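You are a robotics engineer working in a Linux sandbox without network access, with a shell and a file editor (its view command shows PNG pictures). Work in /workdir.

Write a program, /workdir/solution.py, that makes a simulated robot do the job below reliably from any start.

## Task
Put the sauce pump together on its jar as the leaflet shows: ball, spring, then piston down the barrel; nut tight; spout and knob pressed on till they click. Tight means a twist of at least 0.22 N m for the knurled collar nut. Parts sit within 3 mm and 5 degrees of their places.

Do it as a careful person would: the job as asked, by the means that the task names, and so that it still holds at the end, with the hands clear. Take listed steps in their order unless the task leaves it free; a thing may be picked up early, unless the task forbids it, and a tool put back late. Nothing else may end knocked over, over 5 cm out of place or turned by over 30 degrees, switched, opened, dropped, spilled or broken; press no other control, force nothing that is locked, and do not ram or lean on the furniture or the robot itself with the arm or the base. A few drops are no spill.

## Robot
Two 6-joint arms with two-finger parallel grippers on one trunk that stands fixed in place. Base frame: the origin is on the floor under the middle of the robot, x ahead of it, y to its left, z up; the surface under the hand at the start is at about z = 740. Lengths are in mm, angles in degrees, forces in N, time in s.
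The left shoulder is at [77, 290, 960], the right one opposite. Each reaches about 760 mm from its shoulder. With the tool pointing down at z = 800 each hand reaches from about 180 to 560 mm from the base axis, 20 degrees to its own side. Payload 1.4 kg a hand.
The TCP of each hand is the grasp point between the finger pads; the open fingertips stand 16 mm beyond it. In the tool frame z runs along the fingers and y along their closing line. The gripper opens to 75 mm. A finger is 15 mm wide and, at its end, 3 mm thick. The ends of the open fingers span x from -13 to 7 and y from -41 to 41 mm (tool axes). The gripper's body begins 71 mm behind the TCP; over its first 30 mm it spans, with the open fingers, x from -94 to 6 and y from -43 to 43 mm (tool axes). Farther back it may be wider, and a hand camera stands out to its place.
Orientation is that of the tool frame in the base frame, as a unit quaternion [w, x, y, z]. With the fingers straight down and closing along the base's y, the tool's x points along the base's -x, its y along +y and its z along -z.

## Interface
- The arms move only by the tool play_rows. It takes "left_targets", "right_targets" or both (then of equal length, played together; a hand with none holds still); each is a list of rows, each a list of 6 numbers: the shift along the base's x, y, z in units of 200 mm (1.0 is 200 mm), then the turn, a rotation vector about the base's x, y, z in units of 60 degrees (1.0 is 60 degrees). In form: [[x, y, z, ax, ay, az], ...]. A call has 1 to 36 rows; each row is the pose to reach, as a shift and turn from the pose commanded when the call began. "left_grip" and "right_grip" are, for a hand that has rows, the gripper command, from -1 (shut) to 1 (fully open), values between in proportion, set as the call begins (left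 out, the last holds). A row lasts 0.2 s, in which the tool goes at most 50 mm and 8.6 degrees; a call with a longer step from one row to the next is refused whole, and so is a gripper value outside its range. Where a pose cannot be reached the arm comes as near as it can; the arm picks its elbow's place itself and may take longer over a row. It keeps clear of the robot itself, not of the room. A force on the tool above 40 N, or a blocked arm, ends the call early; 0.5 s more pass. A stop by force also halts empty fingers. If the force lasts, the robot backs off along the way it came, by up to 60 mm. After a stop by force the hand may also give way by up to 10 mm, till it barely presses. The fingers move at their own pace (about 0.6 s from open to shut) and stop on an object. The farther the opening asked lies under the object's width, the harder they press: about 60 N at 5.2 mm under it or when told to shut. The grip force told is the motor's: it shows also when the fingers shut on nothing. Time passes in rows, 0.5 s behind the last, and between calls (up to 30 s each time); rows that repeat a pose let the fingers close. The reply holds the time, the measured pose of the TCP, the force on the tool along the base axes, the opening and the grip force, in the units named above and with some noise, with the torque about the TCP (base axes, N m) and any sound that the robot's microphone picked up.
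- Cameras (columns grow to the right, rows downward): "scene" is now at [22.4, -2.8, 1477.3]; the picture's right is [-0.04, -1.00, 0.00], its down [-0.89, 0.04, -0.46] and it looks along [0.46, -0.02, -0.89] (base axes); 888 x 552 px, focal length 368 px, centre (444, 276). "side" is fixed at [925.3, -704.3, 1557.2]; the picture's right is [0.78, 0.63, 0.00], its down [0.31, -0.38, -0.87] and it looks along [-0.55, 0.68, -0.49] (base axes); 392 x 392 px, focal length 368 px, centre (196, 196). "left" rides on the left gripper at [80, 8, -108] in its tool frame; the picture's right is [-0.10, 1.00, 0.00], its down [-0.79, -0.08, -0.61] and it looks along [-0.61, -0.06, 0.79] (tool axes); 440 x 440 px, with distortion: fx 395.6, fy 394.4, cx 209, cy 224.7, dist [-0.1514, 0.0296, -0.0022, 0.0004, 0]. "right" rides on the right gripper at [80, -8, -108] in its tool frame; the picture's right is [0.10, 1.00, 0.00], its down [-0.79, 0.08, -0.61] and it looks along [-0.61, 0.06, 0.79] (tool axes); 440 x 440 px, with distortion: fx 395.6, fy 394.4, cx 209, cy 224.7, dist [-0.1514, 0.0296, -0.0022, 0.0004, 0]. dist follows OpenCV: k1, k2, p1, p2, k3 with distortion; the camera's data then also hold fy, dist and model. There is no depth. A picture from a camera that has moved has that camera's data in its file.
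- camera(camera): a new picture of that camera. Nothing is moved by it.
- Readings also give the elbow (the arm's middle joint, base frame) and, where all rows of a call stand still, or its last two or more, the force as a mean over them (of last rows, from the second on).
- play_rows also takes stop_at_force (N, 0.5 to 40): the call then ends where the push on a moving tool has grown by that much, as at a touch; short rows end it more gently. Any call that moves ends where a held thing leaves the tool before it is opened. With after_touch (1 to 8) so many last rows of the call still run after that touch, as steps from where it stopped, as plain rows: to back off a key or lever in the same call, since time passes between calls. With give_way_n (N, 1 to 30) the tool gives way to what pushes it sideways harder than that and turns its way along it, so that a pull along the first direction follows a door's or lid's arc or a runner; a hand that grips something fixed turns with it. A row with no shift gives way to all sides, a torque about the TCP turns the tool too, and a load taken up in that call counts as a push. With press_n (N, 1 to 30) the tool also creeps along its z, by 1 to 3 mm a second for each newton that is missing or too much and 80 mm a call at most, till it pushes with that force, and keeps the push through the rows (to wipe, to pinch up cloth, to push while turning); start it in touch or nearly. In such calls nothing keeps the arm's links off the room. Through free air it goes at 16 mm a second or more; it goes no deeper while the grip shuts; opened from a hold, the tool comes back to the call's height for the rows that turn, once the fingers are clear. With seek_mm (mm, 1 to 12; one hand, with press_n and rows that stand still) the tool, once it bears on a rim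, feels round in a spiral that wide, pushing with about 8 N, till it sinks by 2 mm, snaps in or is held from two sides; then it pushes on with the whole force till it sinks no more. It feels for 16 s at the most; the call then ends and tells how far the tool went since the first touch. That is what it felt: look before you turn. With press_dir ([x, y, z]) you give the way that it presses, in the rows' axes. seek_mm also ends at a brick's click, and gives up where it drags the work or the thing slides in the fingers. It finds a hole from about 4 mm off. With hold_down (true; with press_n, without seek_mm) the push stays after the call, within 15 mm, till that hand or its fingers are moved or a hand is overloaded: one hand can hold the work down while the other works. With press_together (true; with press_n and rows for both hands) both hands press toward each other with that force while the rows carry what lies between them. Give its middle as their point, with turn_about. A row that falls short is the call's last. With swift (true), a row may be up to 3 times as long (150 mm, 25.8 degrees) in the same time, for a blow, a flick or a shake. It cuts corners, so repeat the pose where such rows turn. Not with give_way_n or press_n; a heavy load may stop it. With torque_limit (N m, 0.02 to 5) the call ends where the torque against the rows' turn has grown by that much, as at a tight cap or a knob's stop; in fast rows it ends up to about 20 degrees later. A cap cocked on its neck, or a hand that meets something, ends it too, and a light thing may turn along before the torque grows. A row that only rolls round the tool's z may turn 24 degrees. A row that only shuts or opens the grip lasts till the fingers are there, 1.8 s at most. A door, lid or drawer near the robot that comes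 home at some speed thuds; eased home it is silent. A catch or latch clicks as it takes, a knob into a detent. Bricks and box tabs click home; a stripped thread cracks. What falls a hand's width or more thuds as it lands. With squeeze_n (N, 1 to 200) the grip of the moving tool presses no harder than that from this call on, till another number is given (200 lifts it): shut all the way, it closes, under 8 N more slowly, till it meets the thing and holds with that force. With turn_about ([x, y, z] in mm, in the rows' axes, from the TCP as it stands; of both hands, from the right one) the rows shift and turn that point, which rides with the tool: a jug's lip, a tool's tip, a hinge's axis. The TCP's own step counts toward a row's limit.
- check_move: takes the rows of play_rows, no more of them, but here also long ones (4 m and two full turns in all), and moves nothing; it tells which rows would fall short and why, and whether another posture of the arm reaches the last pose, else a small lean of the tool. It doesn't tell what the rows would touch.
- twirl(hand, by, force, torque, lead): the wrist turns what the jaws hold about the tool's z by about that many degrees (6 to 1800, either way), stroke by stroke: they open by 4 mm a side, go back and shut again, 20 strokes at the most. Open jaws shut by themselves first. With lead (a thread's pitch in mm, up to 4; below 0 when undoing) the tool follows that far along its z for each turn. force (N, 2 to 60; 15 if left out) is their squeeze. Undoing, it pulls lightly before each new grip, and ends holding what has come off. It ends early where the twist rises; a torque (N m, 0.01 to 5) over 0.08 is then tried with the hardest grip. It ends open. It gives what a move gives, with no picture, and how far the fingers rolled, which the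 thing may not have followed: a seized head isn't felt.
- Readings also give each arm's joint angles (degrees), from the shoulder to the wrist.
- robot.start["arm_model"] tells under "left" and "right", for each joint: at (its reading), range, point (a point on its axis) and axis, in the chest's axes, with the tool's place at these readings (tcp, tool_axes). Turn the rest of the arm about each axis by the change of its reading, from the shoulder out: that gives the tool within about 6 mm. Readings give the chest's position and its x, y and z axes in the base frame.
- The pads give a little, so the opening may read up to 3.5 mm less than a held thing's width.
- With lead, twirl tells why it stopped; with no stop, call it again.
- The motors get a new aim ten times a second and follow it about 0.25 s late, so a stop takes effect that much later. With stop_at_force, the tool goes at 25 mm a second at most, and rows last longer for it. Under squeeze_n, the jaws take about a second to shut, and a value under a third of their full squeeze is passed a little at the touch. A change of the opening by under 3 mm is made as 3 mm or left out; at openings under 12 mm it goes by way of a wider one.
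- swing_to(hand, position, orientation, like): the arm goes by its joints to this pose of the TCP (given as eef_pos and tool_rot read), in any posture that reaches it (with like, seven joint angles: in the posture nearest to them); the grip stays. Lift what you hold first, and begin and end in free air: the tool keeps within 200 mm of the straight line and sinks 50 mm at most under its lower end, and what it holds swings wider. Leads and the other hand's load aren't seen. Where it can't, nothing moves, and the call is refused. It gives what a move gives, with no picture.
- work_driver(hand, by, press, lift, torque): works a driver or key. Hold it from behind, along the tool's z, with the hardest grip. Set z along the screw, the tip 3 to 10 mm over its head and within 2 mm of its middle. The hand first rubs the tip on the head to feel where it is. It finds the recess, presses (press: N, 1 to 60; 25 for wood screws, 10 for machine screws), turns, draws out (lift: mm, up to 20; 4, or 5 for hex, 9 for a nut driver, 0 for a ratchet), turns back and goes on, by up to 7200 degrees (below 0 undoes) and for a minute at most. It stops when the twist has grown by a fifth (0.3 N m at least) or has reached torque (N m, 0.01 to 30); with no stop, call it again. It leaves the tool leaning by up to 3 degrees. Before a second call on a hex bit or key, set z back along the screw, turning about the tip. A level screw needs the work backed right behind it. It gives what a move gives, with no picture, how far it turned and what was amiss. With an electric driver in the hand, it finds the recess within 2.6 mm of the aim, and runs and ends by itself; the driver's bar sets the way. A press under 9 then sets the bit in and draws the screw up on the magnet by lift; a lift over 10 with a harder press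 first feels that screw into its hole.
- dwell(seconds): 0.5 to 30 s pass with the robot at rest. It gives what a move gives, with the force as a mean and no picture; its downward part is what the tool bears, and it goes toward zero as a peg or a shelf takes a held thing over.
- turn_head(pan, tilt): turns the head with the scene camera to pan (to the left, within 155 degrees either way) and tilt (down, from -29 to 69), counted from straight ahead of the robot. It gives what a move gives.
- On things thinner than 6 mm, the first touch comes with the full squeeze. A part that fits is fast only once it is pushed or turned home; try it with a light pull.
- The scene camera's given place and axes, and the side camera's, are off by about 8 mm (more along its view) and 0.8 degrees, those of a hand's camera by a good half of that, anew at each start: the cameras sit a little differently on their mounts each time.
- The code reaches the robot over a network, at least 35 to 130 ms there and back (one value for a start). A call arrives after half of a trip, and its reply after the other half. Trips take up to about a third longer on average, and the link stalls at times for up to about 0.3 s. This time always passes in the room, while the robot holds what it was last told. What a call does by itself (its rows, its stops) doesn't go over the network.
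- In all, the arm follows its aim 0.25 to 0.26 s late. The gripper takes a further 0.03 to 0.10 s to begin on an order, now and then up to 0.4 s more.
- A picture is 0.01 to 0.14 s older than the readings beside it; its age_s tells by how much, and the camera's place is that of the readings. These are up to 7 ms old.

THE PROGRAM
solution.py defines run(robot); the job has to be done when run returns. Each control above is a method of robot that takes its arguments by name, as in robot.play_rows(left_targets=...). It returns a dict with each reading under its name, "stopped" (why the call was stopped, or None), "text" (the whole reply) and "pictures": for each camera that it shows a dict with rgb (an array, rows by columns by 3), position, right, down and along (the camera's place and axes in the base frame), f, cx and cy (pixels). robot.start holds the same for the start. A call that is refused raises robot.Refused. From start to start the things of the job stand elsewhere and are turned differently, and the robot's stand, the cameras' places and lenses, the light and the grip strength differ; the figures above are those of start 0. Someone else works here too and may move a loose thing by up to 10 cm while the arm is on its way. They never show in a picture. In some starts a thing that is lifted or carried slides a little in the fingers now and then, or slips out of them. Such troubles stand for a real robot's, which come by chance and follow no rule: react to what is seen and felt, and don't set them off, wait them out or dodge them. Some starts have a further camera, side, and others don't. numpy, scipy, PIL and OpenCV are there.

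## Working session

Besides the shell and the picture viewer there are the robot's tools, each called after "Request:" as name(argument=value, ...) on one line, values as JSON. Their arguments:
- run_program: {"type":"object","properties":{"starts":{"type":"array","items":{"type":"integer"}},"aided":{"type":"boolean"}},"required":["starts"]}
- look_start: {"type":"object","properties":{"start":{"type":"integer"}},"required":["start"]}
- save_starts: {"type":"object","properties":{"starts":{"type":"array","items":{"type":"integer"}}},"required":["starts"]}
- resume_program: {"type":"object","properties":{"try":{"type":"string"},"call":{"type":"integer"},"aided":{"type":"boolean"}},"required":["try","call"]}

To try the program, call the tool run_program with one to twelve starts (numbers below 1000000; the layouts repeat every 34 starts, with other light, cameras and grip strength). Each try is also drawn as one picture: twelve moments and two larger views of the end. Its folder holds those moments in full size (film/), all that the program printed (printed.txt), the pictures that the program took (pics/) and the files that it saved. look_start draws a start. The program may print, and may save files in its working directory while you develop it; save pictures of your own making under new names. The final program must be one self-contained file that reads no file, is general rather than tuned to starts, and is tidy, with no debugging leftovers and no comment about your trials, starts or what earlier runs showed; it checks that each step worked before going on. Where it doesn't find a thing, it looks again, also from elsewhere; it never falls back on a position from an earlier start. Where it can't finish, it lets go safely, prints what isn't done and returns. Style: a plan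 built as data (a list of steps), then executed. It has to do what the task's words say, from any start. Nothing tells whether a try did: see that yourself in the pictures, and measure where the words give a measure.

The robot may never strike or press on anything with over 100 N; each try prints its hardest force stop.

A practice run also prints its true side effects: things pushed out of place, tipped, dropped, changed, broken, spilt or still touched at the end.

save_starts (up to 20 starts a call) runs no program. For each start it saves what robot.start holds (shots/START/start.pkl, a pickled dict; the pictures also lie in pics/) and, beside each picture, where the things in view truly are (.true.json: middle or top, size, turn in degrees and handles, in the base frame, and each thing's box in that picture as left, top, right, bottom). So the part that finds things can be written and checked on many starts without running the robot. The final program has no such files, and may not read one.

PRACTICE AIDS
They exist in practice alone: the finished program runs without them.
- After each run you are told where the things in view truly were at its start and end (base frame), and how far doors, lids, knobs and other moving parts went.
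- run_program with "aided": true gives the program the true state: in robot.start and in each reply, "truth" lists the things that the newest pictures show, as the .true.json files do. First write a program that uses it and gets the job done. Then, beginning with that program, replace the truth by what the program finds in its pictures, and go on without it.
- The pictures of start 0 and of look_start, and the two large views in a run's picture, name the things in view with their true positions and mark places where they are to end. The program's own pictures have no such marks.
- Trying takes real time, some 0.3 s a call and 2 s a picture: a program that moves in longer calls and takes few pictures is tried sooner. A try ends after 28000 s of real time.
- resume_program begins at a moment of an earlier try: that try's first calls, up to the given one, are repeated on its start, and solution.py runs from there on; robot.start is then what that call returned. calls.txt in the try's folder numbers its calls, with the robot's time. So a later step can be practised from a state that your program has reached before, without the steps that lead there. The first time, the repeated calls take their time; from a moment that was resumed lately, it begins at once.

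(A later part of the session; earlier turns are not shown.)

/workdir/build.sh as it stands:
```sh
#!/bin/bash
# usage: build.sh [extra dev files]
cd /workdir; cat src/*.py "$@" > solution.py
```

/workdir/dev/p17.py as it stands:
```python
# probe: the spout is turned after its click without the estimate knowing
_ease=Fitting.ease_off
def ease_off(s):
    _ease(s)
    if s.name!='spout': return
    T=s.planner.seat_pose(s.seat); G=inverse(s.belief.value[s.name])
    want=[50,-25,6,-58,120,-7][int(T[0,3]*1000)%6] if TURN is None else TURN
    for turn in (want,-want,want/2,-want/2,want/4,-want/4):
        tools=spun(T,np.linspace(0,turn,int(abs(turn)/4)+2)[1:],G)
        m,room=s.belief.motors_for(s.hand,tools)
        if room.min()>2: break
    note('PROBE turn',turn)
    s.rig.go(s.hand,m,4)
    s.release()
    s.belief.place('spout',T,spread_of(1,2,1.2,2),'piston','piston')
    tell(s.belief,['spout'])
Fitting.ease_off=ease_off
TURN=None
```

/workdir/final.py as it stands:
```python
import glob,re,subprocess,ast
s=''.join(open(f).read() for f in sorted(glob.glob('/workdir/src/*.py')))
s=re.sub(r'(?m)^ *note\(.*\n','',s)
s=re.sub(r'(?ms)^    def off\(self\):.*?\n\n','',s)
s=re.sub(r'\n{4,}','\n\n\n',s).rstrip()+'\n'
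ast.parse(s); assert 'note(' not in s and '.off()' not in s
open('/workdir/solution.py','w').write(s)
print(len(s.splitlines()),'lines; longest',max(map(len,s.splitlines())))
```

```bash
cd /workdir; cut -c1-190 runs/056_start379/log.txt | sed -n '28,110p'
```

```text
[547] down [ 0.7  0.3  0.7 -0.  -0.2  0.2] [3.2 1.4 3.2]
[549] press 10 [-0.6 -0.  -0.3  0.3  0.   0.1] [-1.4 -0.1  3.3]
[550] press 14 [-0.7  0.2 -0.4  0.4 -0.1  0.1] [-3.2 -2.8  1.6]
[551] REPLY play_rows None heard: snap
[551] press 18 [-0.7 -0.1 -1.2  0.4 -0.   0.1] [4.9 2.3 5. ]
[552] pressed [-0.3  0.2 -0.3  0.3 -0.2  0.1] [-1.2 -1.4 -0.7]
[552] PROBE turn 27.5
[557] TRUTH spout [380.0, 0.0, 971.0] [951.0, 991.0] yaw -166.0 tilt 0 belief [395.4  -1.6 972.8] 956.22 166.03 0.79
[560] pic 138 right lid 0.88/2 board 0.80/0 nut 0.79/1 spout 0.85/2
[561] pic 139 left lid 0.89/1 nut 0.87/1 bush 0.72/1 spout 0.83/1 piston 0.83/1
[561] seated spout [ 0.6  0.5 -0.3] 0.75 27.29
[571] pic 140 right lid 0.90/1 board 0.91/1 nut 0.82/2 bush 0.80/2 spout 0.83/1 piston 0.74/0 tee 0.86/2 peg 0.86/2
[573] pic 141 right lid 0.91/1 board 0.91/1 nut 0.71/1 bush 0.80/3 spout 0.86/1 piston 0.75/9 tee 0.87/2 peg 0.86/2
[574] at grasp spout [-0.1  0.1  0.1 -0.1 -0.3 -0.1]
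[575] gap 24.8 55.6
[577] pic 142 right lid 0.86/1 board 0.90/0 nut 0.72/2 bush 0.85/2 piston 0.75/2 tee 0.86/1 peg 0.85/1
[577] load right 0.78 0.76
[577] pic 142 right spout 0.78/0
[577] in hand [ 0.4  0.   0.1 -0.3 -0.1  0. ] 24.8
[584] pic 144 right lid 0.90/1 board 0.87/1 nut 0.88/1 ring 0.89/0 bush 0.83/2 spout 0.76/2 piston 0.78/3 tee 0.76/0
[584] seated spout [ 0.3  0.7 -0.6] 0.86 0.55
[584] TRUTH spout [399.0, 1.0, 971.0] [951.0, 991.0] yaw 167.0 tilt 0 belief [393.7  -0.8 972.1] 955.97 166.71 0.13
[584] #### STEP 10 press the knob on t 1127.7 real 980
[585] pic 145 scene jar 0.83/2 lid 0.91/1 board 0.93/0 nut 0.87/0 ring 0.91/0 bush 0.81/0 spout 0.87/5 knob 0.89/0 tee 0.88/1 peg 0.87/0 leaflet 0.94/1
[585] == knob right 1.82 lean 20.0 w 35.8 to spout
[590] pic 146 right !knob 0.17/12
[590] pic 146 right !knob 0.20/9
[590] TRACE 
[590] PRINT press the knob on: the knob is not where it was
[593] pic 147 scene jar 0.83/1 lid 0.92/1 board 0.93/0 nut 0.90/0 ring 0.91/0 bush 0.85/1 spout 0.82/7 tee 0.88/1 peg 0.87/0 leaflet 0.94/1
[596] pic 148 scene jar 0.84/0 lid 0.92/1 board 0.93/0 nut 0.90/0 ring 0.91/0 bush 0.84/1 spout 0.82/5 tee 0.88/1 peg 0.87/0 leaflet 0.94/1
[597] pic 149 scene jar 0.84/1 lid 0.92/1 board 0.93/0 nut 0.90/0 ring 0.91/0 bush 0.85/1 spout 0.81/3 tee 0.88/1 peg 0.87/0 leaflet 0.94/1
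[597] find knob 0.79 (array([ 340.1, -275.7,  753.3]), 11)
[597] pic 149 scene knob 0.89/1
[600] pic 150 right jar 0.82/15 board 0.90/1
[600] find knob 0.77 (array([ 340.6, -275.3,  750. ]), 0)
[600] pic 150 right knob 0.89/0
[603] pic 151 right board 0.86/2
[603] pic 151 right knob 0.87/4
[603] sure knob [ 340.8 -275.5  759.8] 0.01
[603] == knob right 1.62 lean 20.0 w 35.8 to spout
[607] pic 152 right board 0.87/1 knob 0.79/2
[609] pic 153 right board 0.80/0 knob 0.72/1
[612] at grasp knob [-0.4  0.1  0.1 -0.3  0.2  0. ]
[613] gap 34.8 55.4
[615] pic 154 right board 0.87/0
[615] load right 0.77 0.77
[615] pic 154 right knob 0.77/2
[615] in hand [-0.1 -0.  -0.8 -0.2  0.3  0. ] 34.8
[621] pic 155 right board 0.89/0 nut 0.88/0 ring 0.88/1 bush 0.66/2 spout 0.77/1 piston 0.80/1
[621] load right 0.79 0.79
[621] pic 155 right knob 0.79/1
[622] pic 156 left nut 0.88/2 bush 0.81/2 spout 0.86/1 piston 0.80/0
[622] pic 156 left knob 0.83/2
[622] in hand [ 0.   0.  -1.  -0.4  0.1  0.1] 34.8
[622] miss [ 2.  -0.6 24.2 -0.3  0.6 -0.3]
[628] pic 157 right lid 0.91/1 board 0.89/0 nut 0.86/1 ring 0.87/1 bush 0.82/2 spout 0.81/1 piston 0.82/2
[628] load right 0.74 0.74
[628] pic 157 right knob 0.74/1
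[629] pic 158 left nut 0.86/1 bush 0.81/1 spout 0.84/2 piston 0.73/0
[629] pic 158 left knob 0.85/2
[629] in hand [ 0.1  0.  -1.  -0.3  0.3  0.1] 34.8
[629] miss [ 0.1 -0.2 -0.5 -0.4  0.2 -0.2]
[630] entry [  0.2  -0.8   0.5   1.2  -0.6 -36.2] [-0.4 -0.3  0.9] drop 0.0
[632] press 10 [ -0.8  -0.1  -0.3   0.3   0.1 -36.2] [5.2 3.5 6.9]
[633] press 14 [ -1.1   0.1  -0.4   0.3   0.1 -36.2] [4.3 3.4 7. ]
[634] press 18 [ -0.9   0.5  -0.4   0.3  -0.  -36.1] [2.1 2.3 6.6]
[635] REPLY play_rows None heard: snap
[635] press 22 [ -0.9   0.5  -1.4   0.6  -0.3 -36.1] [-0.5 -0.6  1.7]
[636] pressed [ -1.1   0.   -0.7   0.6  -0.1 -36.1] [-0.1  0.  -1.2]
[639] pic 159 right lid 0.91/1 board 0.87/0 nut 0.86/1 ring 0.89/0 bush 0.81/3 spout 0.80/2 piston 0.75/0 knob 0.86/1 leaflet 0.90/0
[640] pic 160 left nut 0.87/2 bush 0.77/1 spout 0.85/2 piston 0.76/0 knob 0.79/3
[640] seated knob [-0.1 -0.1 -1. ] 0.44 -36.12
[640] TRUTH knob [389.0, -40.0, 993.0] [982.0, 1003.0] yaw -107.0 tilt 0 belief [384.3 -41.1 992.5] 982.68 130.43 0.13
[640] PRINT [] The pump is together.
[640] END t 1231.7 real 1110
```

```bash
cd /workdir && ./build.sh dev/hooks.py dev/p17.py && cat >> solution.py <<EOF
RESUME=['/workdir/runs/048_start379/cp09_513.pkl']; MORE=1; LIMIT=500; TURN=-6
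EOF
```

```text
(no output)
```

Request:
resume_program(try="048_start379", call=513, aided=true)

```text
start 379: the program ran to its end; ended at 1082 s after 56 calls; force stops 0; side effects: none; picture: runs/057_start379/film.png
truly, at the start (base frame, mm): sauce pump jar middle [389.0, -40.0, 810.0], turned 166.0 degrees; pump lid middle [374.0, 419.0, 766.0], turned 102.0 degrees; pump barrel middle [482.0, 311.0, 805.0], turned -101.0 degrees; steel valve ball middle [266.0, 215.0, 772.0], turned -91.0 degrees; pump spring middle [480.0, 209.0, 782.0], turned 176.0 degrees; pump piston middle [531.0, 171.0, 776.0], turned 16.0 degrees; yellow guide bush middle [181.0, 36.0, 756.0], turned 1.0 degrees; knurled collar nut middle [198.0, -275.0, 765.0], turned 180.0 degrees; pump spout middle [391.0, -271.0, 779.0], turned -71.0 degrees; brown pump knob middle [279.0, -342.0, 760.0], turned -147.0 degrees; green pump board middle [344.0, 54.0, 759.0], turned -91.0 degrees
truly, at the end (base frame, mm): sauce pump jar middle [389.0, -40.0, 810.0], turned 166.0 degrees; pump lid middle [389.0, -40.0, 878.0], turned -15.0 degrees; pump piston middle [389.0, -41.0, 925.0], turned -25.0 degrees; yellow guide bush middle [389.0, -40.0, 910.0], turned 25.0 degrees; knurled collar nut middle [389.0, -40.0, 898.0], turned 78.0 degrees; pump spout middle [399.0, 0.0, 971.0], turned 166.0 degrees; brown pump knob middle [279.0, -342.0, 760.0], turned -147.0 degrees; green pump board middle [344.0, 54.0, 759.0], turned -91.0 degrees
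[] The pump is together.
```

```bash
cd /workdir; cut -c1-190 runs/057_start379/log.txt | sed -n '33,70p'; ./build.sh dev/hooks.py dev/p17.py && cat >> solution.py <<EOF
RESUME=['/workdir/runs/048_start379/cp09_513.pkl']; MORE=1; LIMIT=500; TURN=-110
EOF
```

```text
[552] press 22 [-1.2 -0.1 -1.2  0.5 -0.  -0. ] [-5.  -2.1 -0.5]
[553] pressed [-0.2 -0.2 -0.2  0.4 -0.2  0. ] [-0.4 -0.9 -1.2]
[553] PROBE turn -6
[556] TRUTH spout [403.0, -1.0, 971.0] [951.0, 991.0] yaw 161.0 tilt 0 belief [395.1  -1.  972.5] 956.18 166.04 0.28
[559] pic 138 right lid 0.90/1 board 0.90/0 nut 0.79/1 spout 0.87/2
[560] pic 139 left lid 0.89/1 nut 0.85/1 bush 0.80/1 spout 0.87/5 piston 0.83/0
[560] seated spout [ 0.4  0.1 -0.4] 0.34 -5.68
[568] pic 142 right lid 0.93/0 board 0.87/0 nut 0.77/1 spout 0.85/1
[569] pic 143 left lid 0.90/0 nut 0.85/0 bush 0.81/0 spout 0.88/3 piston 0.78/1
[569] seated spout [-0.1  0.4 -0.4] 0.34 -0.43
[569] TRUTH spout [399.0, 0.0, 971.0] [951.0, 991.0] yaw 166.0 tilt 0 belief [394.9  -0.9 972. ] 955.8 165.62 0.19
[569] PRINT [] The pump is together.
[569] END t 1079.7 real 139
```

Request:
resume_program(try="048_start379", call=513, aided=true)

```text
start 379: the program ran to its end; ended at 1142 s after 71 calls; force stops 0; side effects: none; picture: runs/058_start379/film.png
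truly, at the start (base frame, mm): sauce pump jar middle [389.0, -40.0, 810.0], turned 166.0 degrees; pump lid middle [374.0, 419.0, 766.0], turned 102.0 degrees; pump barrel middle [482.0, 311.0, 805.0], turned -101.0 degrees; steel valve ball middle [266.0, 215.0, 772.0], turned -91.0 degrees; pump spring middle [480.0, 209.0, 782.0], turned 176.0 degrees; pump piston middle [531.0, 171.0, 776.0], turned 16.0 degrees; yellow guide bush middle [181.0, 36.0, 756.0], turned 1.0 degrees; knurled collar nut middle [198.0, -275.0, 765.0], turned 180.0 degrees; pump spout middle [391.0, -271.0, 779.0], turned -71.0 degrees; brown pump knob middle [279.0, -342.0, 760.0], turned -147.0 degrees; green pump board middle [344.0, 54.0, 759.0], turned -91.0 degrees
truly, at the end (base frame, mm): sauce pump jar middle [389.0, -40.0, 810.0], turned 166.0 degrees; pump lid middle [389.0, -40.0, 878.0], turned -15.0 degrees; pump piston middle [389.0, -40.0, 925.0], turned -24.0 degrees; yellow guide bush middle [389.0, -40.0, 910.0], turned 25.0 degrees; knurled collar nut middle [389.0, -40.0, 898.0], turned 78.0 degrees; pump spout middle [399.0, 1.0, 971.0], turned 166.0 degrees; brown pump knob middle [279.0, -342.0, 760.0], turned -147.0 degrees; green pump board middle [344.0, 54.0, 759.0], turned -91.0 degrees
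[] The pump is together.
```

```bash
cd /workdir; cut -c1-190 runs/058_start379/log.txt | sed -n '33,70p'
```

```text
[552] pressed [-0.3  0.4 -0.1  0.3 -0.1  0.1] [-0.9  0.  -2.7]
[552] PROBE turn 27.5
[557] TRUTH spout [380.0, 0.0, 971.0] [951.0, 991.0] yaw -167.0 tilt 0 belief [395.1  -1.1 972.7] 956.19 166.04 0.52
[560] pic 138 right lid 0.88/1 board 0.82/0 nut 0.77/1 !bush 0.38/6 spout 0.86/1
[561] pic 139 left lid 0.89/4 nut 0.85/1 bush 0.74/1 spout 0.87/3 piston 0.80/1
[561] seated spout [ 0.   0.2 -0.1] 0.7 26.89
[571] pic 140 right lid 0.91/1 board 0.91/1 nut 0.85/1 !bush 0.39/3 spout 0.86/1 piston 0.67/1 tee 0.86/3 peg 0.84/2
[573] pic 141 right lid 0.90/1 board 0.91/1 nut 0.72/2 bush 0.56/3 spout 0.85/1 piston 0.73/0 tee 0.86/2 peg 0.84/1
[574] at grasp spout [-0.3 -0.1 -0.2 -0.1 -0.   0. ]
[575] gap 24.8 56.2
[577] pic 142 right lid 0.85/1 board 0.90/1 nut 0.74/1 bush 0.82/3 piston 0.72/1 tee 0.86/1 peg 0.85/2
[577] load right 0.76 0.76
[577] pic 142 right spout 0.76/1
[577] in hand [-0.1  0.1 -0.3 -0.5 -0.3 -0.1] 24.8
[584] pic 144 right lid 0.92/0 board 0.87/0 nut 0.89/2 ring 0.88/0 bush 0.82/1 spout 0.79/1 piston 0.79/0
[584] seated spout [ 0.3  0.3 -0.2] 0.63 -0.01
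[584] TRUTH spout [399.0, 1.0, 971.0] [951.0, 991.0] yaw 166.0 tilt 0 belief [394.5  -0.9 972.4] 956.13 166.08 0.29
[584] PRINT [] The pump is together.
[584] END t 1129.2 real 201
```

```bash
cd /workdir && python3 final.py && python3 -m pyflakes solution.py 2>/dev/null | head; grep -n "note(\|open(\|pickle\|truth\|traceback" solution.py | head; awk 'length>118' solution.py | wc -l; wc -l solution.py; cp solution.py v/cand_059.py; rm -rf v/src_059; cp -r src v/src_059; python3 -c "import solution"; head -30 solution.py
```

```text
3238 lines; longest 116
0
3238 solution.py
"""Assembles the sauce pump on its jar with two arms.

Every part has a geometric model. Fitting the models to the pictures feeds one
Kalman filter that holds the parts' poses together with the errors of the arms'
joints and of the cameras' mounts. Grasps and paths are planned against that
estimate, and PLAN, at the end of the file, lists the steps.
Lengths are in mm, angles in degrees, forces in N.
"""
import functools
import itertools
import re
from dataclasses import dataclass, replace

import cv2
import numpy as np
from scipy.spatial import ConvexHull
from scipy.spatial.transform import Rotation

TABLE_Z = 740.0
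BOARD_Z = 750.0
UP = np.array([0.0, 0.0, 1.0])
RAD = np.pi / 180


class Failed(Exception):
    """A step did not work this time; it may be tried again."""


class NoWay(Failed):
    """An arm cannot get there as things stand; nothing has moved."""
```

Request:
run_program(starts=[424,425,426,427,428,429,430,431,432,433,434,435])

```text
start 424: the program ran to its end; ended at 1173 s after 588 calls; force stops 0; side effects: none; picture: runs/059_start424/film.png
truly, at the start (base frame, mm): sauce pump jar middle [450.0, 18.0, 810.0], turned 169.0 degrees; pump lid middle [427.0, 454.0, 766.0], turned -126.0 degrees; pump barrel middle [379.0, 257.0, 805.0], turned -109.0 degrees; steel valve ball middle [312.0, 270.0, 772.0], turned -90.0 degrees; pump spring middle [513.0, 292.0, 782.0], turned 153.0 degrees; pump piston middle [601.0, -14.0, 749.0], turned 82.0 degrees; yellow guide bush middle [257.0, 223.0, 762.0], turned 18.0 degrees; knurled collar nut middle [274.0, -235.0, 765.0], turned 31.0 degrees; pump spout middle [440.0, -215.0, 779.0], turned -70.0 degrees; brown pump knob middle [305.0, -320.0, 756.0], turned 13.0 degrees; green pump board middle [391.0, 110.0, 759.0], turned -90.0 degrees
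truly, at the end (base frame, mm): sauce pump jar middle [450.0, 17.0, 810.0], turned 169.0 degrees; pump lid middle [450.0, 17.0, 878.0], turned 168.0 degrees; pump barrel middle [451.0, 17.0, 849.0], turned -140.0 degrees; pump spring middle [451.0, 18.0, 850.0], turned 110.0 degrees; pump piston middle [451.0, 17.0, 925.0], turned -176.0 degrees; yellow guide bush middle [451.0, 17.0, 910.0], turned 36.0 degrees; knurled collar nut middle [450.0, 17.0, 898.0], turned 49.0 degrees; pump spout middle [459.0, 58.0, 971.0], turned 169.0 degrees; brown pump knob middle [451.0, 17.0, 993.0], turned 105.0 degrees
press the knob on: the knob is not where it was
The pump is together.

start 425: the program ran to its end; ended at 1012 s after 537 calls; force stops 0; side effects: none; picture: runs/059_start425/film.png
truly, at the start (base frame, mm): sauce pump jar middle [397.0, 14.0, 810.0], turned 35.0 degrees; pump lid middle [553.0, 293.0, 766.0], turned 120.0 degrees; pump barrel middle [357.0, 275.0, 805.0], turned -7.0 degrees; steel valve ball middle [365.0, 160.0, 772.0], turned -90.0 degrees; pump spring middle [591.0, 92.0, 782.0], turned 167.0 degrees; pump piston middle [579.0, -170.0, 793.0], turned -88.0 degrees; yellow guide bush middle [436.0, -128.0, 762.0], turned -35.0 degrees; knurled collar nut middle [326.0, -337.0, 765.0], turned 168.0 degrees; pump spout middle [496.0, -324.0, 779.0], turned -70.0 degrees; brown pump knob middle [297.0, -235.0, 760.0], turned -149.0 degrees; green pump board middle [445.0, 0.0, 759.0], turned -90.0 degrees
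truly, at the end (base frame, mm): sauce pump jar middle [397.0, 14.0, 810.0], turned 35.0 degrees; pump lid middle [397.0, 14.0, 878.0], turned 34.0 degrees; pump barrel middle [397.0, 13.0, 849.0], turned -52.0 degrees; pump spring middle [398.0, 13.0, 850.0], turned 145.0 degrees; pump piston middle [397.0, 14.0, 925.0], turned -62.0 degrees; yellow guide bush middle [397.0, 13.0, 910.0], turned -19.0 degrees; knurled collar nut middle [397.0, 14.0, 898.0], turned -162.0 degrees; pump spout middle [421.0, -21.0, 971.0], turned 35.0 degrees; brown pump knob middle [397.0, 14.0, 993.0], turned -132.0 degrees
The pump is together.

start 426: the program ran to its end; ended at 1085 s after 542 calls; force stops 0; side effects: none; picture: runs/059_start426/film.png
truly, at the start (base frame, mm): sauce pump jar middle [403.0, -87.0, 810.0], turned -120.0 degrees; pump lid middle [478.0, 227.0, 766.0], turned -87.0 degrees; pump barrel middle [587.0, 295.0, 805.0], turned -118.0 degrees; steel valve ball middle [405.0, 71.0, 772.0], turned -87.0 degrees; pump spring middle [681.0, 78.0, 751.0], turned -86.0 degrees; pump piston middle [712.0, -271.0, 749.0], turned 76.0 degrees; yellow guide bush middle [473.0, -263.0, 762.0], turned 151.0 degrees; knurled collar nut middle [370.0, -370.0, 765.0], turned -66.0 degrees; pump spout middle [559.0, -406.0, 779.0], turned -67.0 degrees; brown pump knob middle [535.0, -328.0, 760.0], turned 49.0 degrees
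truly, at the end (base frame, mm): sauce pump jar middle [403.0, -87.0, 810.0], turned -120.0 degrees; pump lid middle [403.0, -87.0, 878.0], turned -121.0 degrees; pump barrel middle [404.0, -87.0, 849.0], turned -175.0 degrees; pump spring middle [404.0, -88.0, 850.0], turned 105.0 degrees; pump piston middle [404.0, -88.0, 925.0], turned -177.0 degrees; yellow guide bush middle [404.0, -88.0, 910.0], turned 178.0 degrees; knurled collar nut middle [403.0, -87.0, 898.0], turned -35.0 degrees; pump spout middle [368.0, -67.0, 971.0], turned -120.0 degrees; brown pump knob middle [404.0, -88.0, 993.0], turned 79.0 degrees
The pump is together.

start 427: the program ran to its end; ended at 900 s after 481 calls; force stops 0; side effects: none; picture: runs/059_start427/film.png
truly, at the start (base frame, mm): sauce pump jar middle [401.0, -82.0, 810.0], turned 22.0 degrees; pump lid middle [568.0, 252.0, 766.0], turned -129.0 degrees; pump barrel middle [491.0, 127.0, 805.0], turned 139.0 degrees; steel valve ball middle [390.0, 75.0, 772.0], turned -92.0 degrees; pump spring middle [429.0, 182.0, 782.0], turned -7.0 degrees; pump piston middle [594.0, -67.0, 793.0], turned 30.0 degrees; yellow guide bush middle [577.0, -264.0, 762.0], turned 93.0 degrees; knurled collar nut middle [382.0, -362.0, 765.0], turned 117.0 degrees; pump spout middle [506.0, -413.0, 779.0], turned -72.0 degrees; brown pump knob middle [491.0, -329.0, 760.0], turned 176.0 degrees; green pump board middle [465.0, -87.0, 759.0], turned -92.0 degrees
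truly, at the end (base frame, mm): sauce pump jar middle [401.0, -82.0, 810.0], turned 22.0 degrees; pump lid middle [401.0, -82.0, 878.0], turned -159.0 degrees; pump barrel middle [400.0, -82.0, 849.0], turned 116.0 degrees; pump piston middle [400.0, -82.0, 925.0], turned 8.0 degrees; yellow guide bush middle [400.0, -82.0, 910.0], turned 117.0 degrees; knurled collar nut middle [401.0, -82.0, 898.0], turned 158.0 degrees; pump spout middle [416.0, -122.0, 971.0], turned 22.0 degrees; brown pump knob middle [400.0, -83.0, 993.0], turned -145.0 degrees
The pump is together.

start 428: the program ran to its end; ended at 1021 s after 551 calls; force stops 0; side effects: none; picture: runs/059_start428/film.png
truly, at the start (base frame, mm): sauce pump jar middle [342.0, 60.0, 810.0], turned -180.0 degrees; pump lid middle [513.0, 328.0, 766.0], turned -58.0 degrees; pump barrel middle [534.0, -33.0, 805.0], turned -109.0 degrees; steel valve ball middle [315.0, 210.0, 772.0], turned -90.0 degrees; pump spring middle [257.0, 375.0, 782.0], turned -125.0 degrees; pump piston middle [535.0, 115.0, 793.0], turned -90.0 degrees; yellow guide bush middle [413.0, -169.0, 762.0], turned 97.0 degrees; knurled collar nut middle [265.0, -266.0, 765.0], turned -158.0 degrees; pump spout middle [446.0, -274.0, 779.0], turned -70.0 degrees; brown pump knob middle [382.0, -380.0, 757.0], turned -28.0 degrees; green pump board middle [395.0, 50.0, 759.0], turned -90.0 degrees
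truly, at the end (base frame, mm): sauce pump jar middle [342.0, 60.0, 810.0], turned 180.0 degrees; pump lid middle [342.0, 60.0, 878.0], turned 179.0 degrees; pump barrel middle [341.0, 59.0, 849.0], turned -93.0 degrees; pump spring middle [341.0, 59.0, 850.0], turned 169.0 degrees; pump piston middle [342.0, 59.0, 925.0], turned -109.0 degrees; yellow guide bush middle [342.0, 59.0, 910.0], turned 128.0 degrees; knurled collar nut middle [342.0, 60.0, 898.0], turned -176.0 degrees; pump spout middle [341.0, 101.0, 971.0], turned -180.0 degrees; brown pump knob middle [342.0, 59.0, 993.0], turned 85.0 degrees
The pump is together.

start 429: the program ran to its end; ended at 845 s after 461 calls; force stops 0; side effects: none; picture: runs/059_start429/film.png
truly, at the start (base frame, mm): sauce pump jar middle [326.0, 228.0, 810.0], turned 14.0 degrees; pump lid middle [351.0, 484.0, 766.0], turned -55.0 degrees; pump barrel middle [325.0, 364.0, 805.0], turned 83.0 degrees; steel valve ball middle [268.0, 341.0, 772.0], turned -90.0 degrees; pump spring middle [223.0, 126.0, 782.0], turned -90.0 degrees; pump piston middle [293.0, 7.0, 793.0], turned -138.0 degrees; yellow guide bush middle [478.0, 174.0, 762.0], turned 21.0 degrees; knurled collar nut middle [219.0, -86.0, 765.0], turned -81.0 degrees; pump spout middle [401.0, -143.0, 779.0], turned -70.0 degrees; brown pump knob middle [365.0, -221.0, 760.0], turned 18.0 degrees; green pump board middle [349.0, 181.0, 759.0], turned -90.0 degrees; sauce pump leaflet middle [669.0, 348.0, 873.0], turned -76.0 degrees
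truly, at the end (base frame, mm): sauce pump jar middle [326.0, 228.0, 810.0], turned 14.0 degrees; pump lid middle [326.0, 228.0, 878.0], turned -167.0 degrees; pump barrel middle [326.0, 227.0, 849.0], turned 56.0 degrees; pump spring middle [327.0, 228.0, 850.0], turned -58.0 degrees; pump piston middle [326.0, 227.0, 925.0], turned -107.0 degrees; yellow guide bush middle [326.0, 227.0, 910.0], turned 53.0 degrees; knurled collar nut middle [326.0, 228.0, 898.0], turned 144.0 degrees; pump spout middle [336.0, 186.0, 971.0], turned 14.0 degrees; brown pump knob middle [326.0, 227.0, 993.0], turned 61.0 degrees
The pump is together.

start 430: the program ran to its end; ended at 1102 s after 548 calls; force stops 0; side effects: none; picture: runs/059_start430/film.png
truly, at the start (base frame, mm): sauce pump jar middle [473.0, 42.0, 810.0], turned 16.0 degrees; pump lid middle [552.0, 354.0, 766.0], turned 149.0 degrees; pump barrel middle [670.0, -193.0, 758.0], turned 83.0 degrees; steel valve ball middle [380.0, 156.0, 772.0], turned -92.0 degrees; pump spring middle [433.0, 151.0, 782.0], turned -165.0 degrees; pump piston middle [599.0, 122.0, 793.0], turned 5.0 degrees; yellow guide bush middle [298.0, 120.0, 757.0], turned 105.0 degrees; knurled collar nut middle [386.0, -258.0, 765.0], turned -12.0 degrees; pump spout middle [495.0, -332.0, 779.0], turned -72.0 degrees; brown pump knob middle [306.0, -350.0, 760.0], turned -165.0 degrees; green pump board middle [455.0, -6.0, 759.0], turned -92.0 degrees
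truly, at the end (base frame, mm): sauce pump jar middle [473.0, 42.0, 810.0], turned 16.0 degrees; pump lid middle [473.0, 42.0, 878.0], turned -165.0 degrees; pump barrel middle [473.0, 41.0, 849.0], turned 119.0 degrees; pump piston middle [473.0, 41.0, 925.0], turned -7.0 degrees; yellow guide bush middle [473.0, 41.0, 910.0], turned -176.0 degrees; knurled collar nut middle [473.0, 42.0, 898.0], turned 11.0 degrees; pump spout middle [485.0, 0.0, 971.0], turned 16.0 degrees; brown pump knob middle [473.0, 41.0, 993.0], turned -96.0 degrees
The pump is together.

start 431: the program ran to its end; ended at 888 s after 484 calls; force stops 0; side effects: none; picture: runs/059_start431/film.png
truly, at the start (base frame, mm): sauce pump jar middle [338.0, 47.0, 810.0], turned 83.0 degrees; pump lid middle [377.0, 276.0, 766.0], turned 87.0 degrees; pump barrel middle [256.0, 321.0, 805.0], turned -1.0 degrees; steel valve ball middle [270.0, 169.0, 772.0], turned -90.0 degrees; pump spring middle [475.0, 74.0, 782.0], turned 147.0 degrees; pump piston middle [227.0, 11.0, 793.0], turned -53.0 degrees; yellow guide bush middle [514.0, 23.0, 756.0], turned -88.0 degrees; knurled collar nut middle [288.0, -298.0, 765.0], turned -4.0 degrees; pump spout middle [400.0, -316.0, 779.0], turned -70.0 degrees; brown pump knob middle [240.0, -400.0, 760.0], turned -76.0 degrees; green pump board middle [350.0, 9.0, 759.0], turned -90.0 degrees
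truly, at the end (base frame, mm): sauce pump jar middle [338.0, 47.0, 810.0], turned 83.0 degrees; pump lid middle [338.0, 47.0, 878.0], turned 82.0 degrees; pump barrel middle [338.0, 46.0, 849.0], turned -21.0 degrees; pump spring middle [338.0, 46.0, 850.0], turned 130.0 degrees; pump piston middle [338.0, 46.0, 925.0], turned -26.0 degrees; yellow guide bush middle [338.0, 46.0, 910.0], turned -60.0 degrees; knurled collar nut middle [338.0, 47.0, 898.0], turned 1.0 degrees; pump spout middle [380.0, 41.0, 971.0], turned 83.0 degrees; brown pump knob middle [338.0, 46.0, 993.0], turned 48.0 degrees
The pump is together.

start 432: the program ran to its end; ended at 1128 s after 600 calls; force stops 0; side effects: none; picture: runs/059_start432/film.png
truly, at the start (base frame, mm): sauce pump jar middle [515.0, -68.0, 810.0], turned 103.0 degrees; pump lid middle [447.0, 260.0, 766.0], turned 104.0 degrees; pump barrel middle [289.0, 246.0, 805.0], turned -157.0 degrees; steel valve ball middle [348.0, 100.0, 772.0], turned -88.0 degrees; pump spring middle [446.0, 104.0, 782.0], turned 172.0 degrees; pump piston middle [444.0, -227.0, 793.0], turned 109.0 degrees; yellow guide bush middle [560.0, -253.0, 762.0], turned 21.0 degrees; knurled collar nut middle [305.0, -351.0, 765.0], turned 35.0 degrees; pump spout middle [496.0, -379.0, 779.0], turned -68.0 degrees; brown pump knob middle [308.0, -429.0, 760.0], turned -64.0 degrees; green pump board middle [433.0, -57.0, 759.0], turned -88.0 degrees
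truly, at the end (base frame, mm): sauce pump jar middle [515.0, -68.0, 810.0], turned 103.0 degrees; pump lid middle [515.0, -68.0, 878.0], turned 102.0 degrees; pump barrel middle [514.0, -68.0, 849.0], turned 163.0 degrees; pump spring middle [514.0, -67.0, 850.0], turned 158.0 degrees; pump piston middle [514.0, -68.0, 925.0], turned 121.0 degrees; yellow guide bush middle [514.0, -68.0, 910.0], turned 43.0 degrees; knurled collar nut middle [515.0, -68.0, 898.0], turned 96.0 degrees; pump spout middle [555.0, -60.0, 971.0], turned 101.0 degrees; brown pump knob middle [514.0, -68.0, 993.0], turned 7.0 degrees
lay the lid on the jar: the lid is not where it was
The pump is together.

start 433: the program ran to its end; ended at 933 s after 502 calls; force stops 0; side effects: none; picture: runs/059_start433/film.png
truly, at the start (base frame, mm): sauce pump jar middle [466.0, 106.0, 810.0], turned -98.0 degrees; pump lid middle [435.0, 422.0, 766.0], turned -73.0 degrees; pump barrel middle [434.0, -88.0, 805.0], turned -84.0 degrees; steel valve ball middle [316.0, 198.0, 772.0], turned -87.0 degrees; pump spring middle [262.0, 283.0, 782.0], turned 142.0 degrees; pump piston middle [317.0, -156.0, 793.0], turned 164.0 degrees; yellow guide bush middle [536.0, -19.0, 762.0], turned -179.0 degrees; knurled collar nut middle [537.0, -188.0, 765.0], turned -87.0 degrees; pump spout middle [469.0, -279.0, 779.0], turned -67.0 degrees; brown pump knob middle [363.0, -268.0, 760.0], turned 22.0 degrees; green pump board middle [403.0, 42.0, 759.0], turned -87.0 degrees
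truly, at the end (base frame, mm): sauce pump jar middle [466.0, 106.0, 810.0], turned -98.0 degrees; pump lid middle [466.0, 106.0, 878.0], turned -99.0 degrees; pump barrel middle [466.0, 106.0, 849.0], turned -59.0 degrees; pump spring middle [467.0, 106.0, 850.0], turned 82.0 degrees; pump piston middle [466.0, 106.0, 925.0], turned -157.0 degrees; yellow guide bush middle [466.0, 106.0, 910.0], turned 159.0 degrees; knurled collar nut middle [466.0, 106.0, 898.0], turned -68.0 degrees; pump spout middle [425.0, 112.0, 971.0], turned -98.0 degrees; brown pump knob middle [466.0, 107.0, 993.0], turned 62.0 degrees
set the nut on the lid's neck: the nut is not where it was
The pump is together.

start 434: the program ran to its end; ended at 1018 s after 531 calls; force stops 0; side effects: none; picture: runs/059_start434/film.png
truly, at the start (base frame, mm): sauce pump jar middle [305.0, 153.0, 810.0], turned 4.0 degrees; pump lid middle [480.0, 408.0, 766.0], turned -177.0 degrees; pump barrel middle [616.0, 29.0, 759.0], turned 103.0 degrees; steel valve ball middle [318.0, 281.0, 772.0], turned -91.0 degrees; pump spring middle [437.0, 515.0, 782.0], turned 120.0 degrees; pump piston middle [259.0, -28.0, 793.0], turned 36.0 degrees; yellow guide bush middle [536.0, -92.0, 762.0], turned 10.0 degrees; knurled collar nut middle [265.0, -160.0, 765.0], turned 62.0 degrees; pump spout middle [444.0, -204.0, 779.0], turned -71.0 degrees; brown pump knob middle [296.0, -244.0, 760.0], turned -164.0 degrees; green pump board middle [396.0, 121.0, 759.0], turned -91.0 degrees
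truly, at the end (base frame, mm): sauce pump jar middle [305.0, 153.0, 810.0], turned 3.0 degrees; pump lid middle [305.0, 152.0, 878.0], turned -177.0 degrees; pump barrel middle [305.0, 153.0, 849.0], turned -138.0 degrees; pump piston middle [305.0, 153.0, 925.0], turned 59.0 degrees; yellow guide bush middle [305.0, 153.0, 910.0], turned 43.0 degrees; knurled collar nut middle [305.0, 152.0, 898.0], turned 86.0 degrees; pump spout middle [308.0, 111.0, 971.0], turned 4.0 degrees; brown pump knob middle [305.0, 153.0, 993.0], turned -148.0 degrees
press the knob on: the knob is not where it was
The pump is together.

start 435: the program ran to its end; ended at 1028 s after 560 calls; force stops 0; side effects: none; picture: runs/059_start435/film.png
truly, at the start (base frame, mm): sauce pump jar middle [425.0, 34.0, 810.0], turned -154.0 degrees; pump lid middle [402.0, 387.0, 766.0], turned 138.0 degrees; pump barrel middle [344.0, 202.0, 805.0], turned 75.0 degrees; steel valve ball middle [265.0, 210.0, 772.0], turned -90.0 degrees; pump spring middle [459.0, 151.0, 782.0], turned -111.0 degrees; pump piston middle [493.0, -121.0, 793.0], turned 145.0 degrees; yellow guide bush middle [390.0, -88.0, 762.0], turned 105.0 degrees; knurled collar nut middle [228.0, -211.0, 765.0], turned 85.0 degrees; pump spout middle [396.0, -274.0, 779.0], turned -70.0 degrees; brown pump knob middle [207.0, -379.0, 757.0], turned -169.0 degrees; green pump board middle [345.0, 50.0, 759.0], turned -90.0 degrees; sauce pump leaflet middle [679.0, 235.0, 873.0], turned -102.0 degrees
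truly, at the end (base frame, mm): sauce pump jar middle [425.0, 34.0, 810.0], turned -154.0 degrees; pump lid middle [425.0, 34.0, 878.0], turned 26.0 degrees; pump barrel middle [425.0, 33.0, 849.0], turned 58.0 degrees; pump spring middle [424.0, 32.0, 850.0], turned -43.0 degrees; pump piston middle [425.0, 33.0, 925.0], turned 166.0 degrees; yellow guide bush middle [425.0, 33.0, 910.0], turned 89.0 degrees; knurled collar nut middle [425.0, 34.0, 898.0], turned 164.0 degrees; pump spout middle [406.0, 71.0, 971.0], turned -153.0 degrees; brown pump knob middle [425.0, 33.0, 993.0], turned -38.0 degrees
The pump is together.
```

View /workdir/runs/059_start427/film.png

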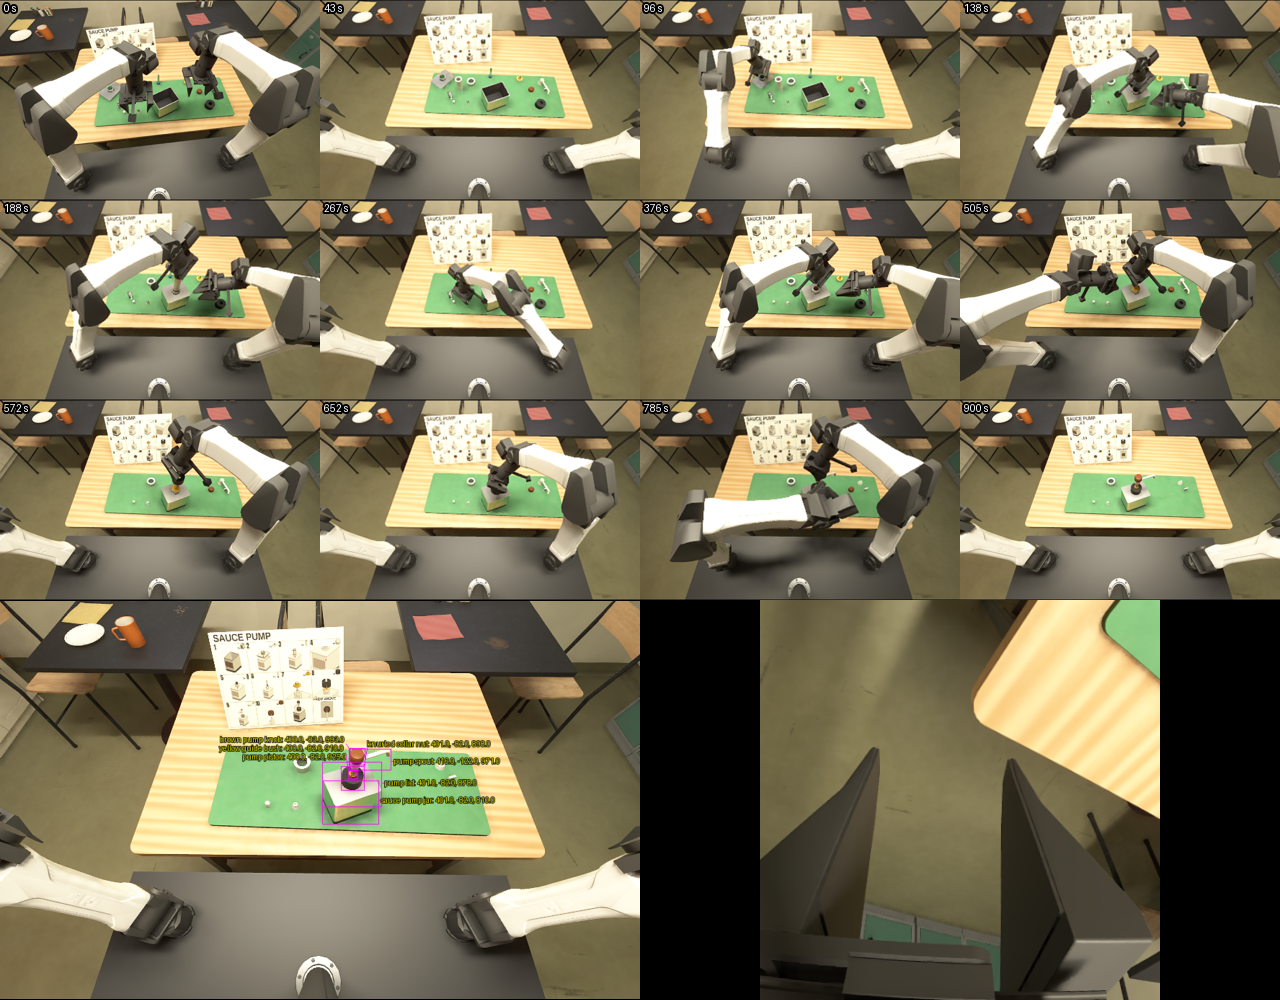

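View /workdir/runs/059_start430/film.png

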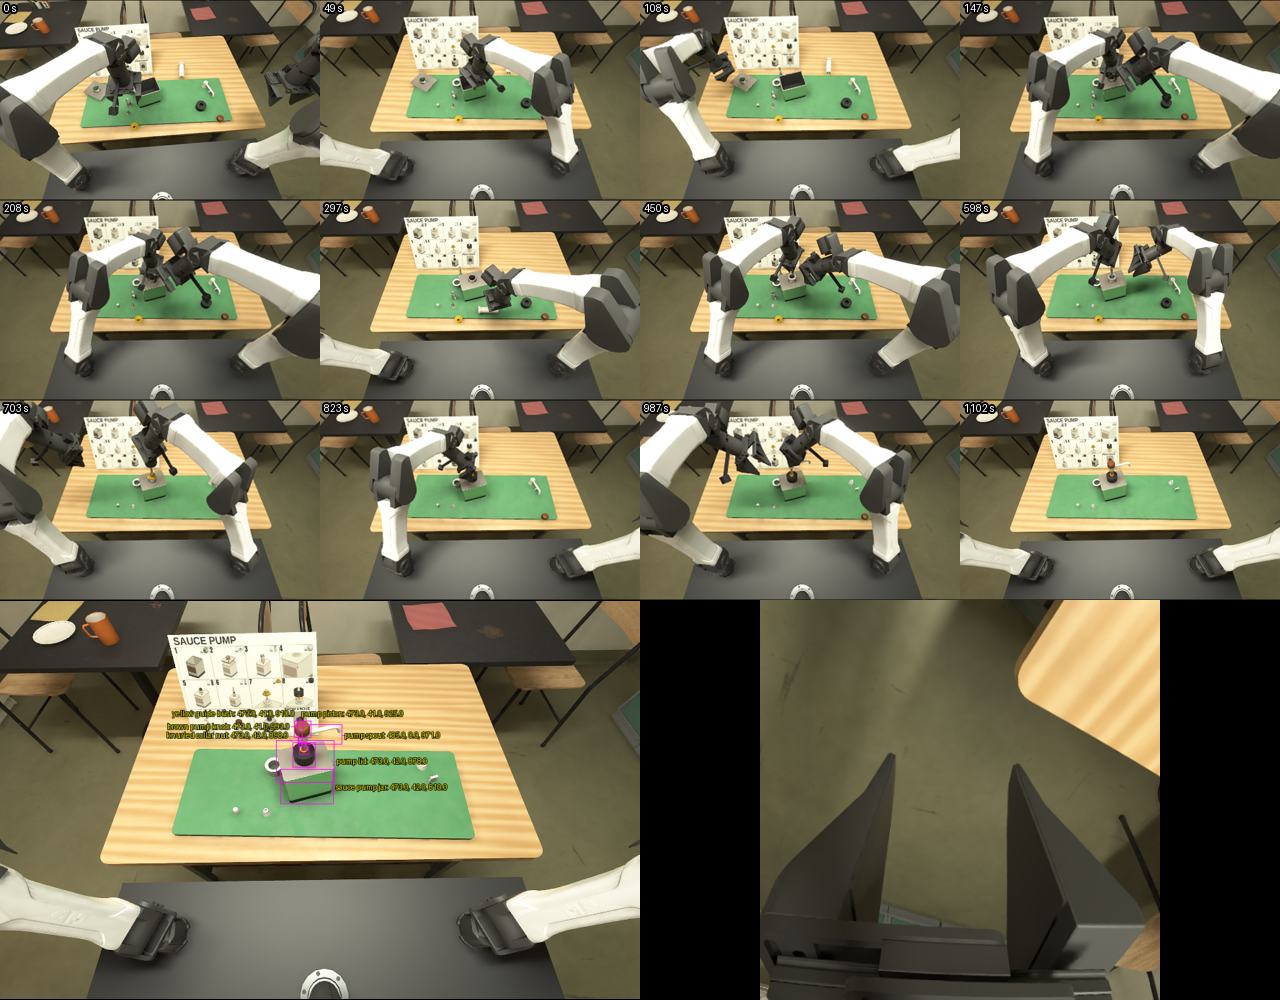

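View /workdir/runs/059_start434/film.png

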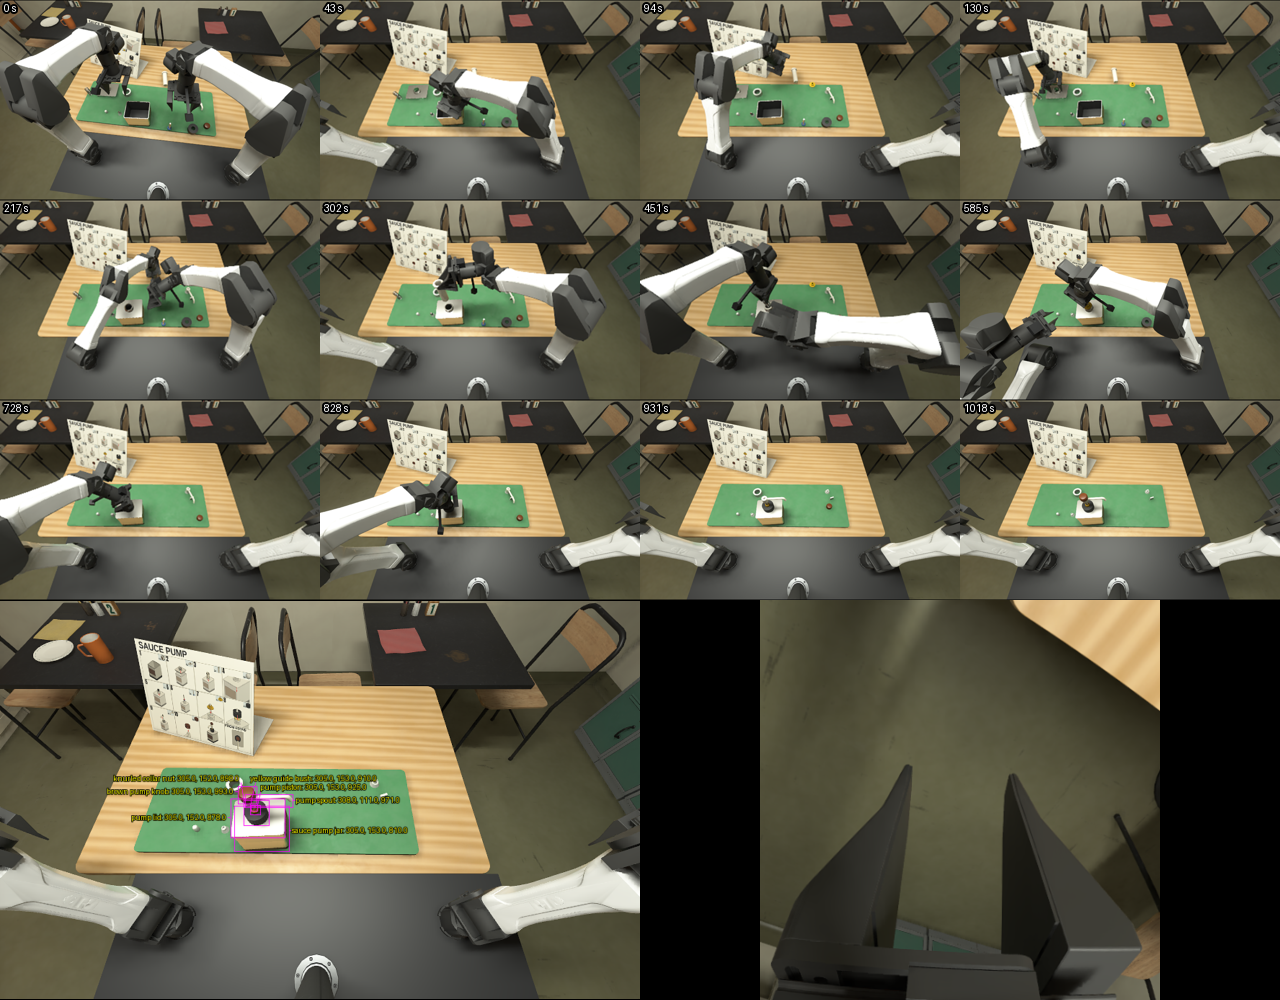

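```bash
cd /workdir; cmp solution.py v/cand_059.py && cp solution.py v/final_run059.py; cmp solution.py runs/059_start435/solution.py; ls runs/059_start427 runs/059_start427/film; ls runs/059_start427/pics | wc -l; ls runs/059_start427/pics | tail -4; head -c 600 runs/059_start427/calls.txt
```

```text
runs/059_start427:
calls.txt
film
film.png
pics
printed.txt
solution.py

runs/059_start427/film:
00_0s.png
01_43s.png
02_96s.png
03_138s.png
04_188s.png
05_267s.png
06_376s.png
07_505s.png
08_572s.png
09_652s.png
10_785s.png
11_900s.png
240
520_right.json
520_right.png
521_left.json
521_left.png
1 0.1 s check_move
2 4.3 s play_rows
3 4.4 s check_move
4 7.6 s play_rows
5 8.8 s turn_head
6 8.8 s camera
7 27.0 s check_move
8 31.5 s play_rows
9 32.3 s play_rows
10 32.4 s camera
11 35.3 s check_move
12 37.3 s play_rows
13 37.4 s camera
14 38.4 s check_move
15 43.0 s play_rows
16 43.2 s check_move
17 47.1 s play_rows
18 47.2 s camera
19 49.4 s check_move
20 52.6 s play_rows
21 52.6 s camera
22 53.6 s check_move
23 56.8 s play_rows
24 56.9 s camera
25 57.9 s check_move
26 61.5 s play_rows
27 61.5 s camera
28 64.1 s check_move
29 66.9 s play_rows
30 67.0 s camera
31 67.7 s check_move
32 72.3 
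```

```bash
cd /workdir && python3 - <<'EOF'
import glob,cv2,numpy as np
ims=[]
for s in range(424,436):
    f=sorted(glob.glob('runs/059_start%d/film/11_*.png'%s))[0]
    im=cv2.imread(f); h,w=im.shape[:2]
    c=im[int(.2*h):int(.72*h),int(.2*w):int(.85*w)]
    c=cv2.resize(c,(600,300),interpolation=cv2.INTER_CUBIC)
    cv2.putText(c,str(s),(5,20),0,.7,(0,0,255),2); ims.append(c)
cv2.imwrite('v/end059.png',np.vstack([np.hstack(ims[i:i+3]) for i in range(0,12,3)]))
EOF
grep -c . runs/059_start*/printed.txt; grep -n -i "start\b.*[0-9]\{3\}\|trial\|debug\|TODO\|earlier run" solution.py | head
```

```text
runs/059_start424/printed.txt:2
runs/059_start425/printed.txt:1
runs/059_start426/printed.txt:1
runs/059_start427/printed.txt:1
runs/059_start428/printed.txt:1
runs/059_start429/printed.txt:1
runs/059_start430/printed.txt:1
runs/059_start431/printed.txt:1
runs/059_start432/printed.txt:2
runs/059_start433/printed.txt:2
runs/059_start434/printed.txt:2
runs/059_start435/printed.txt:1
```

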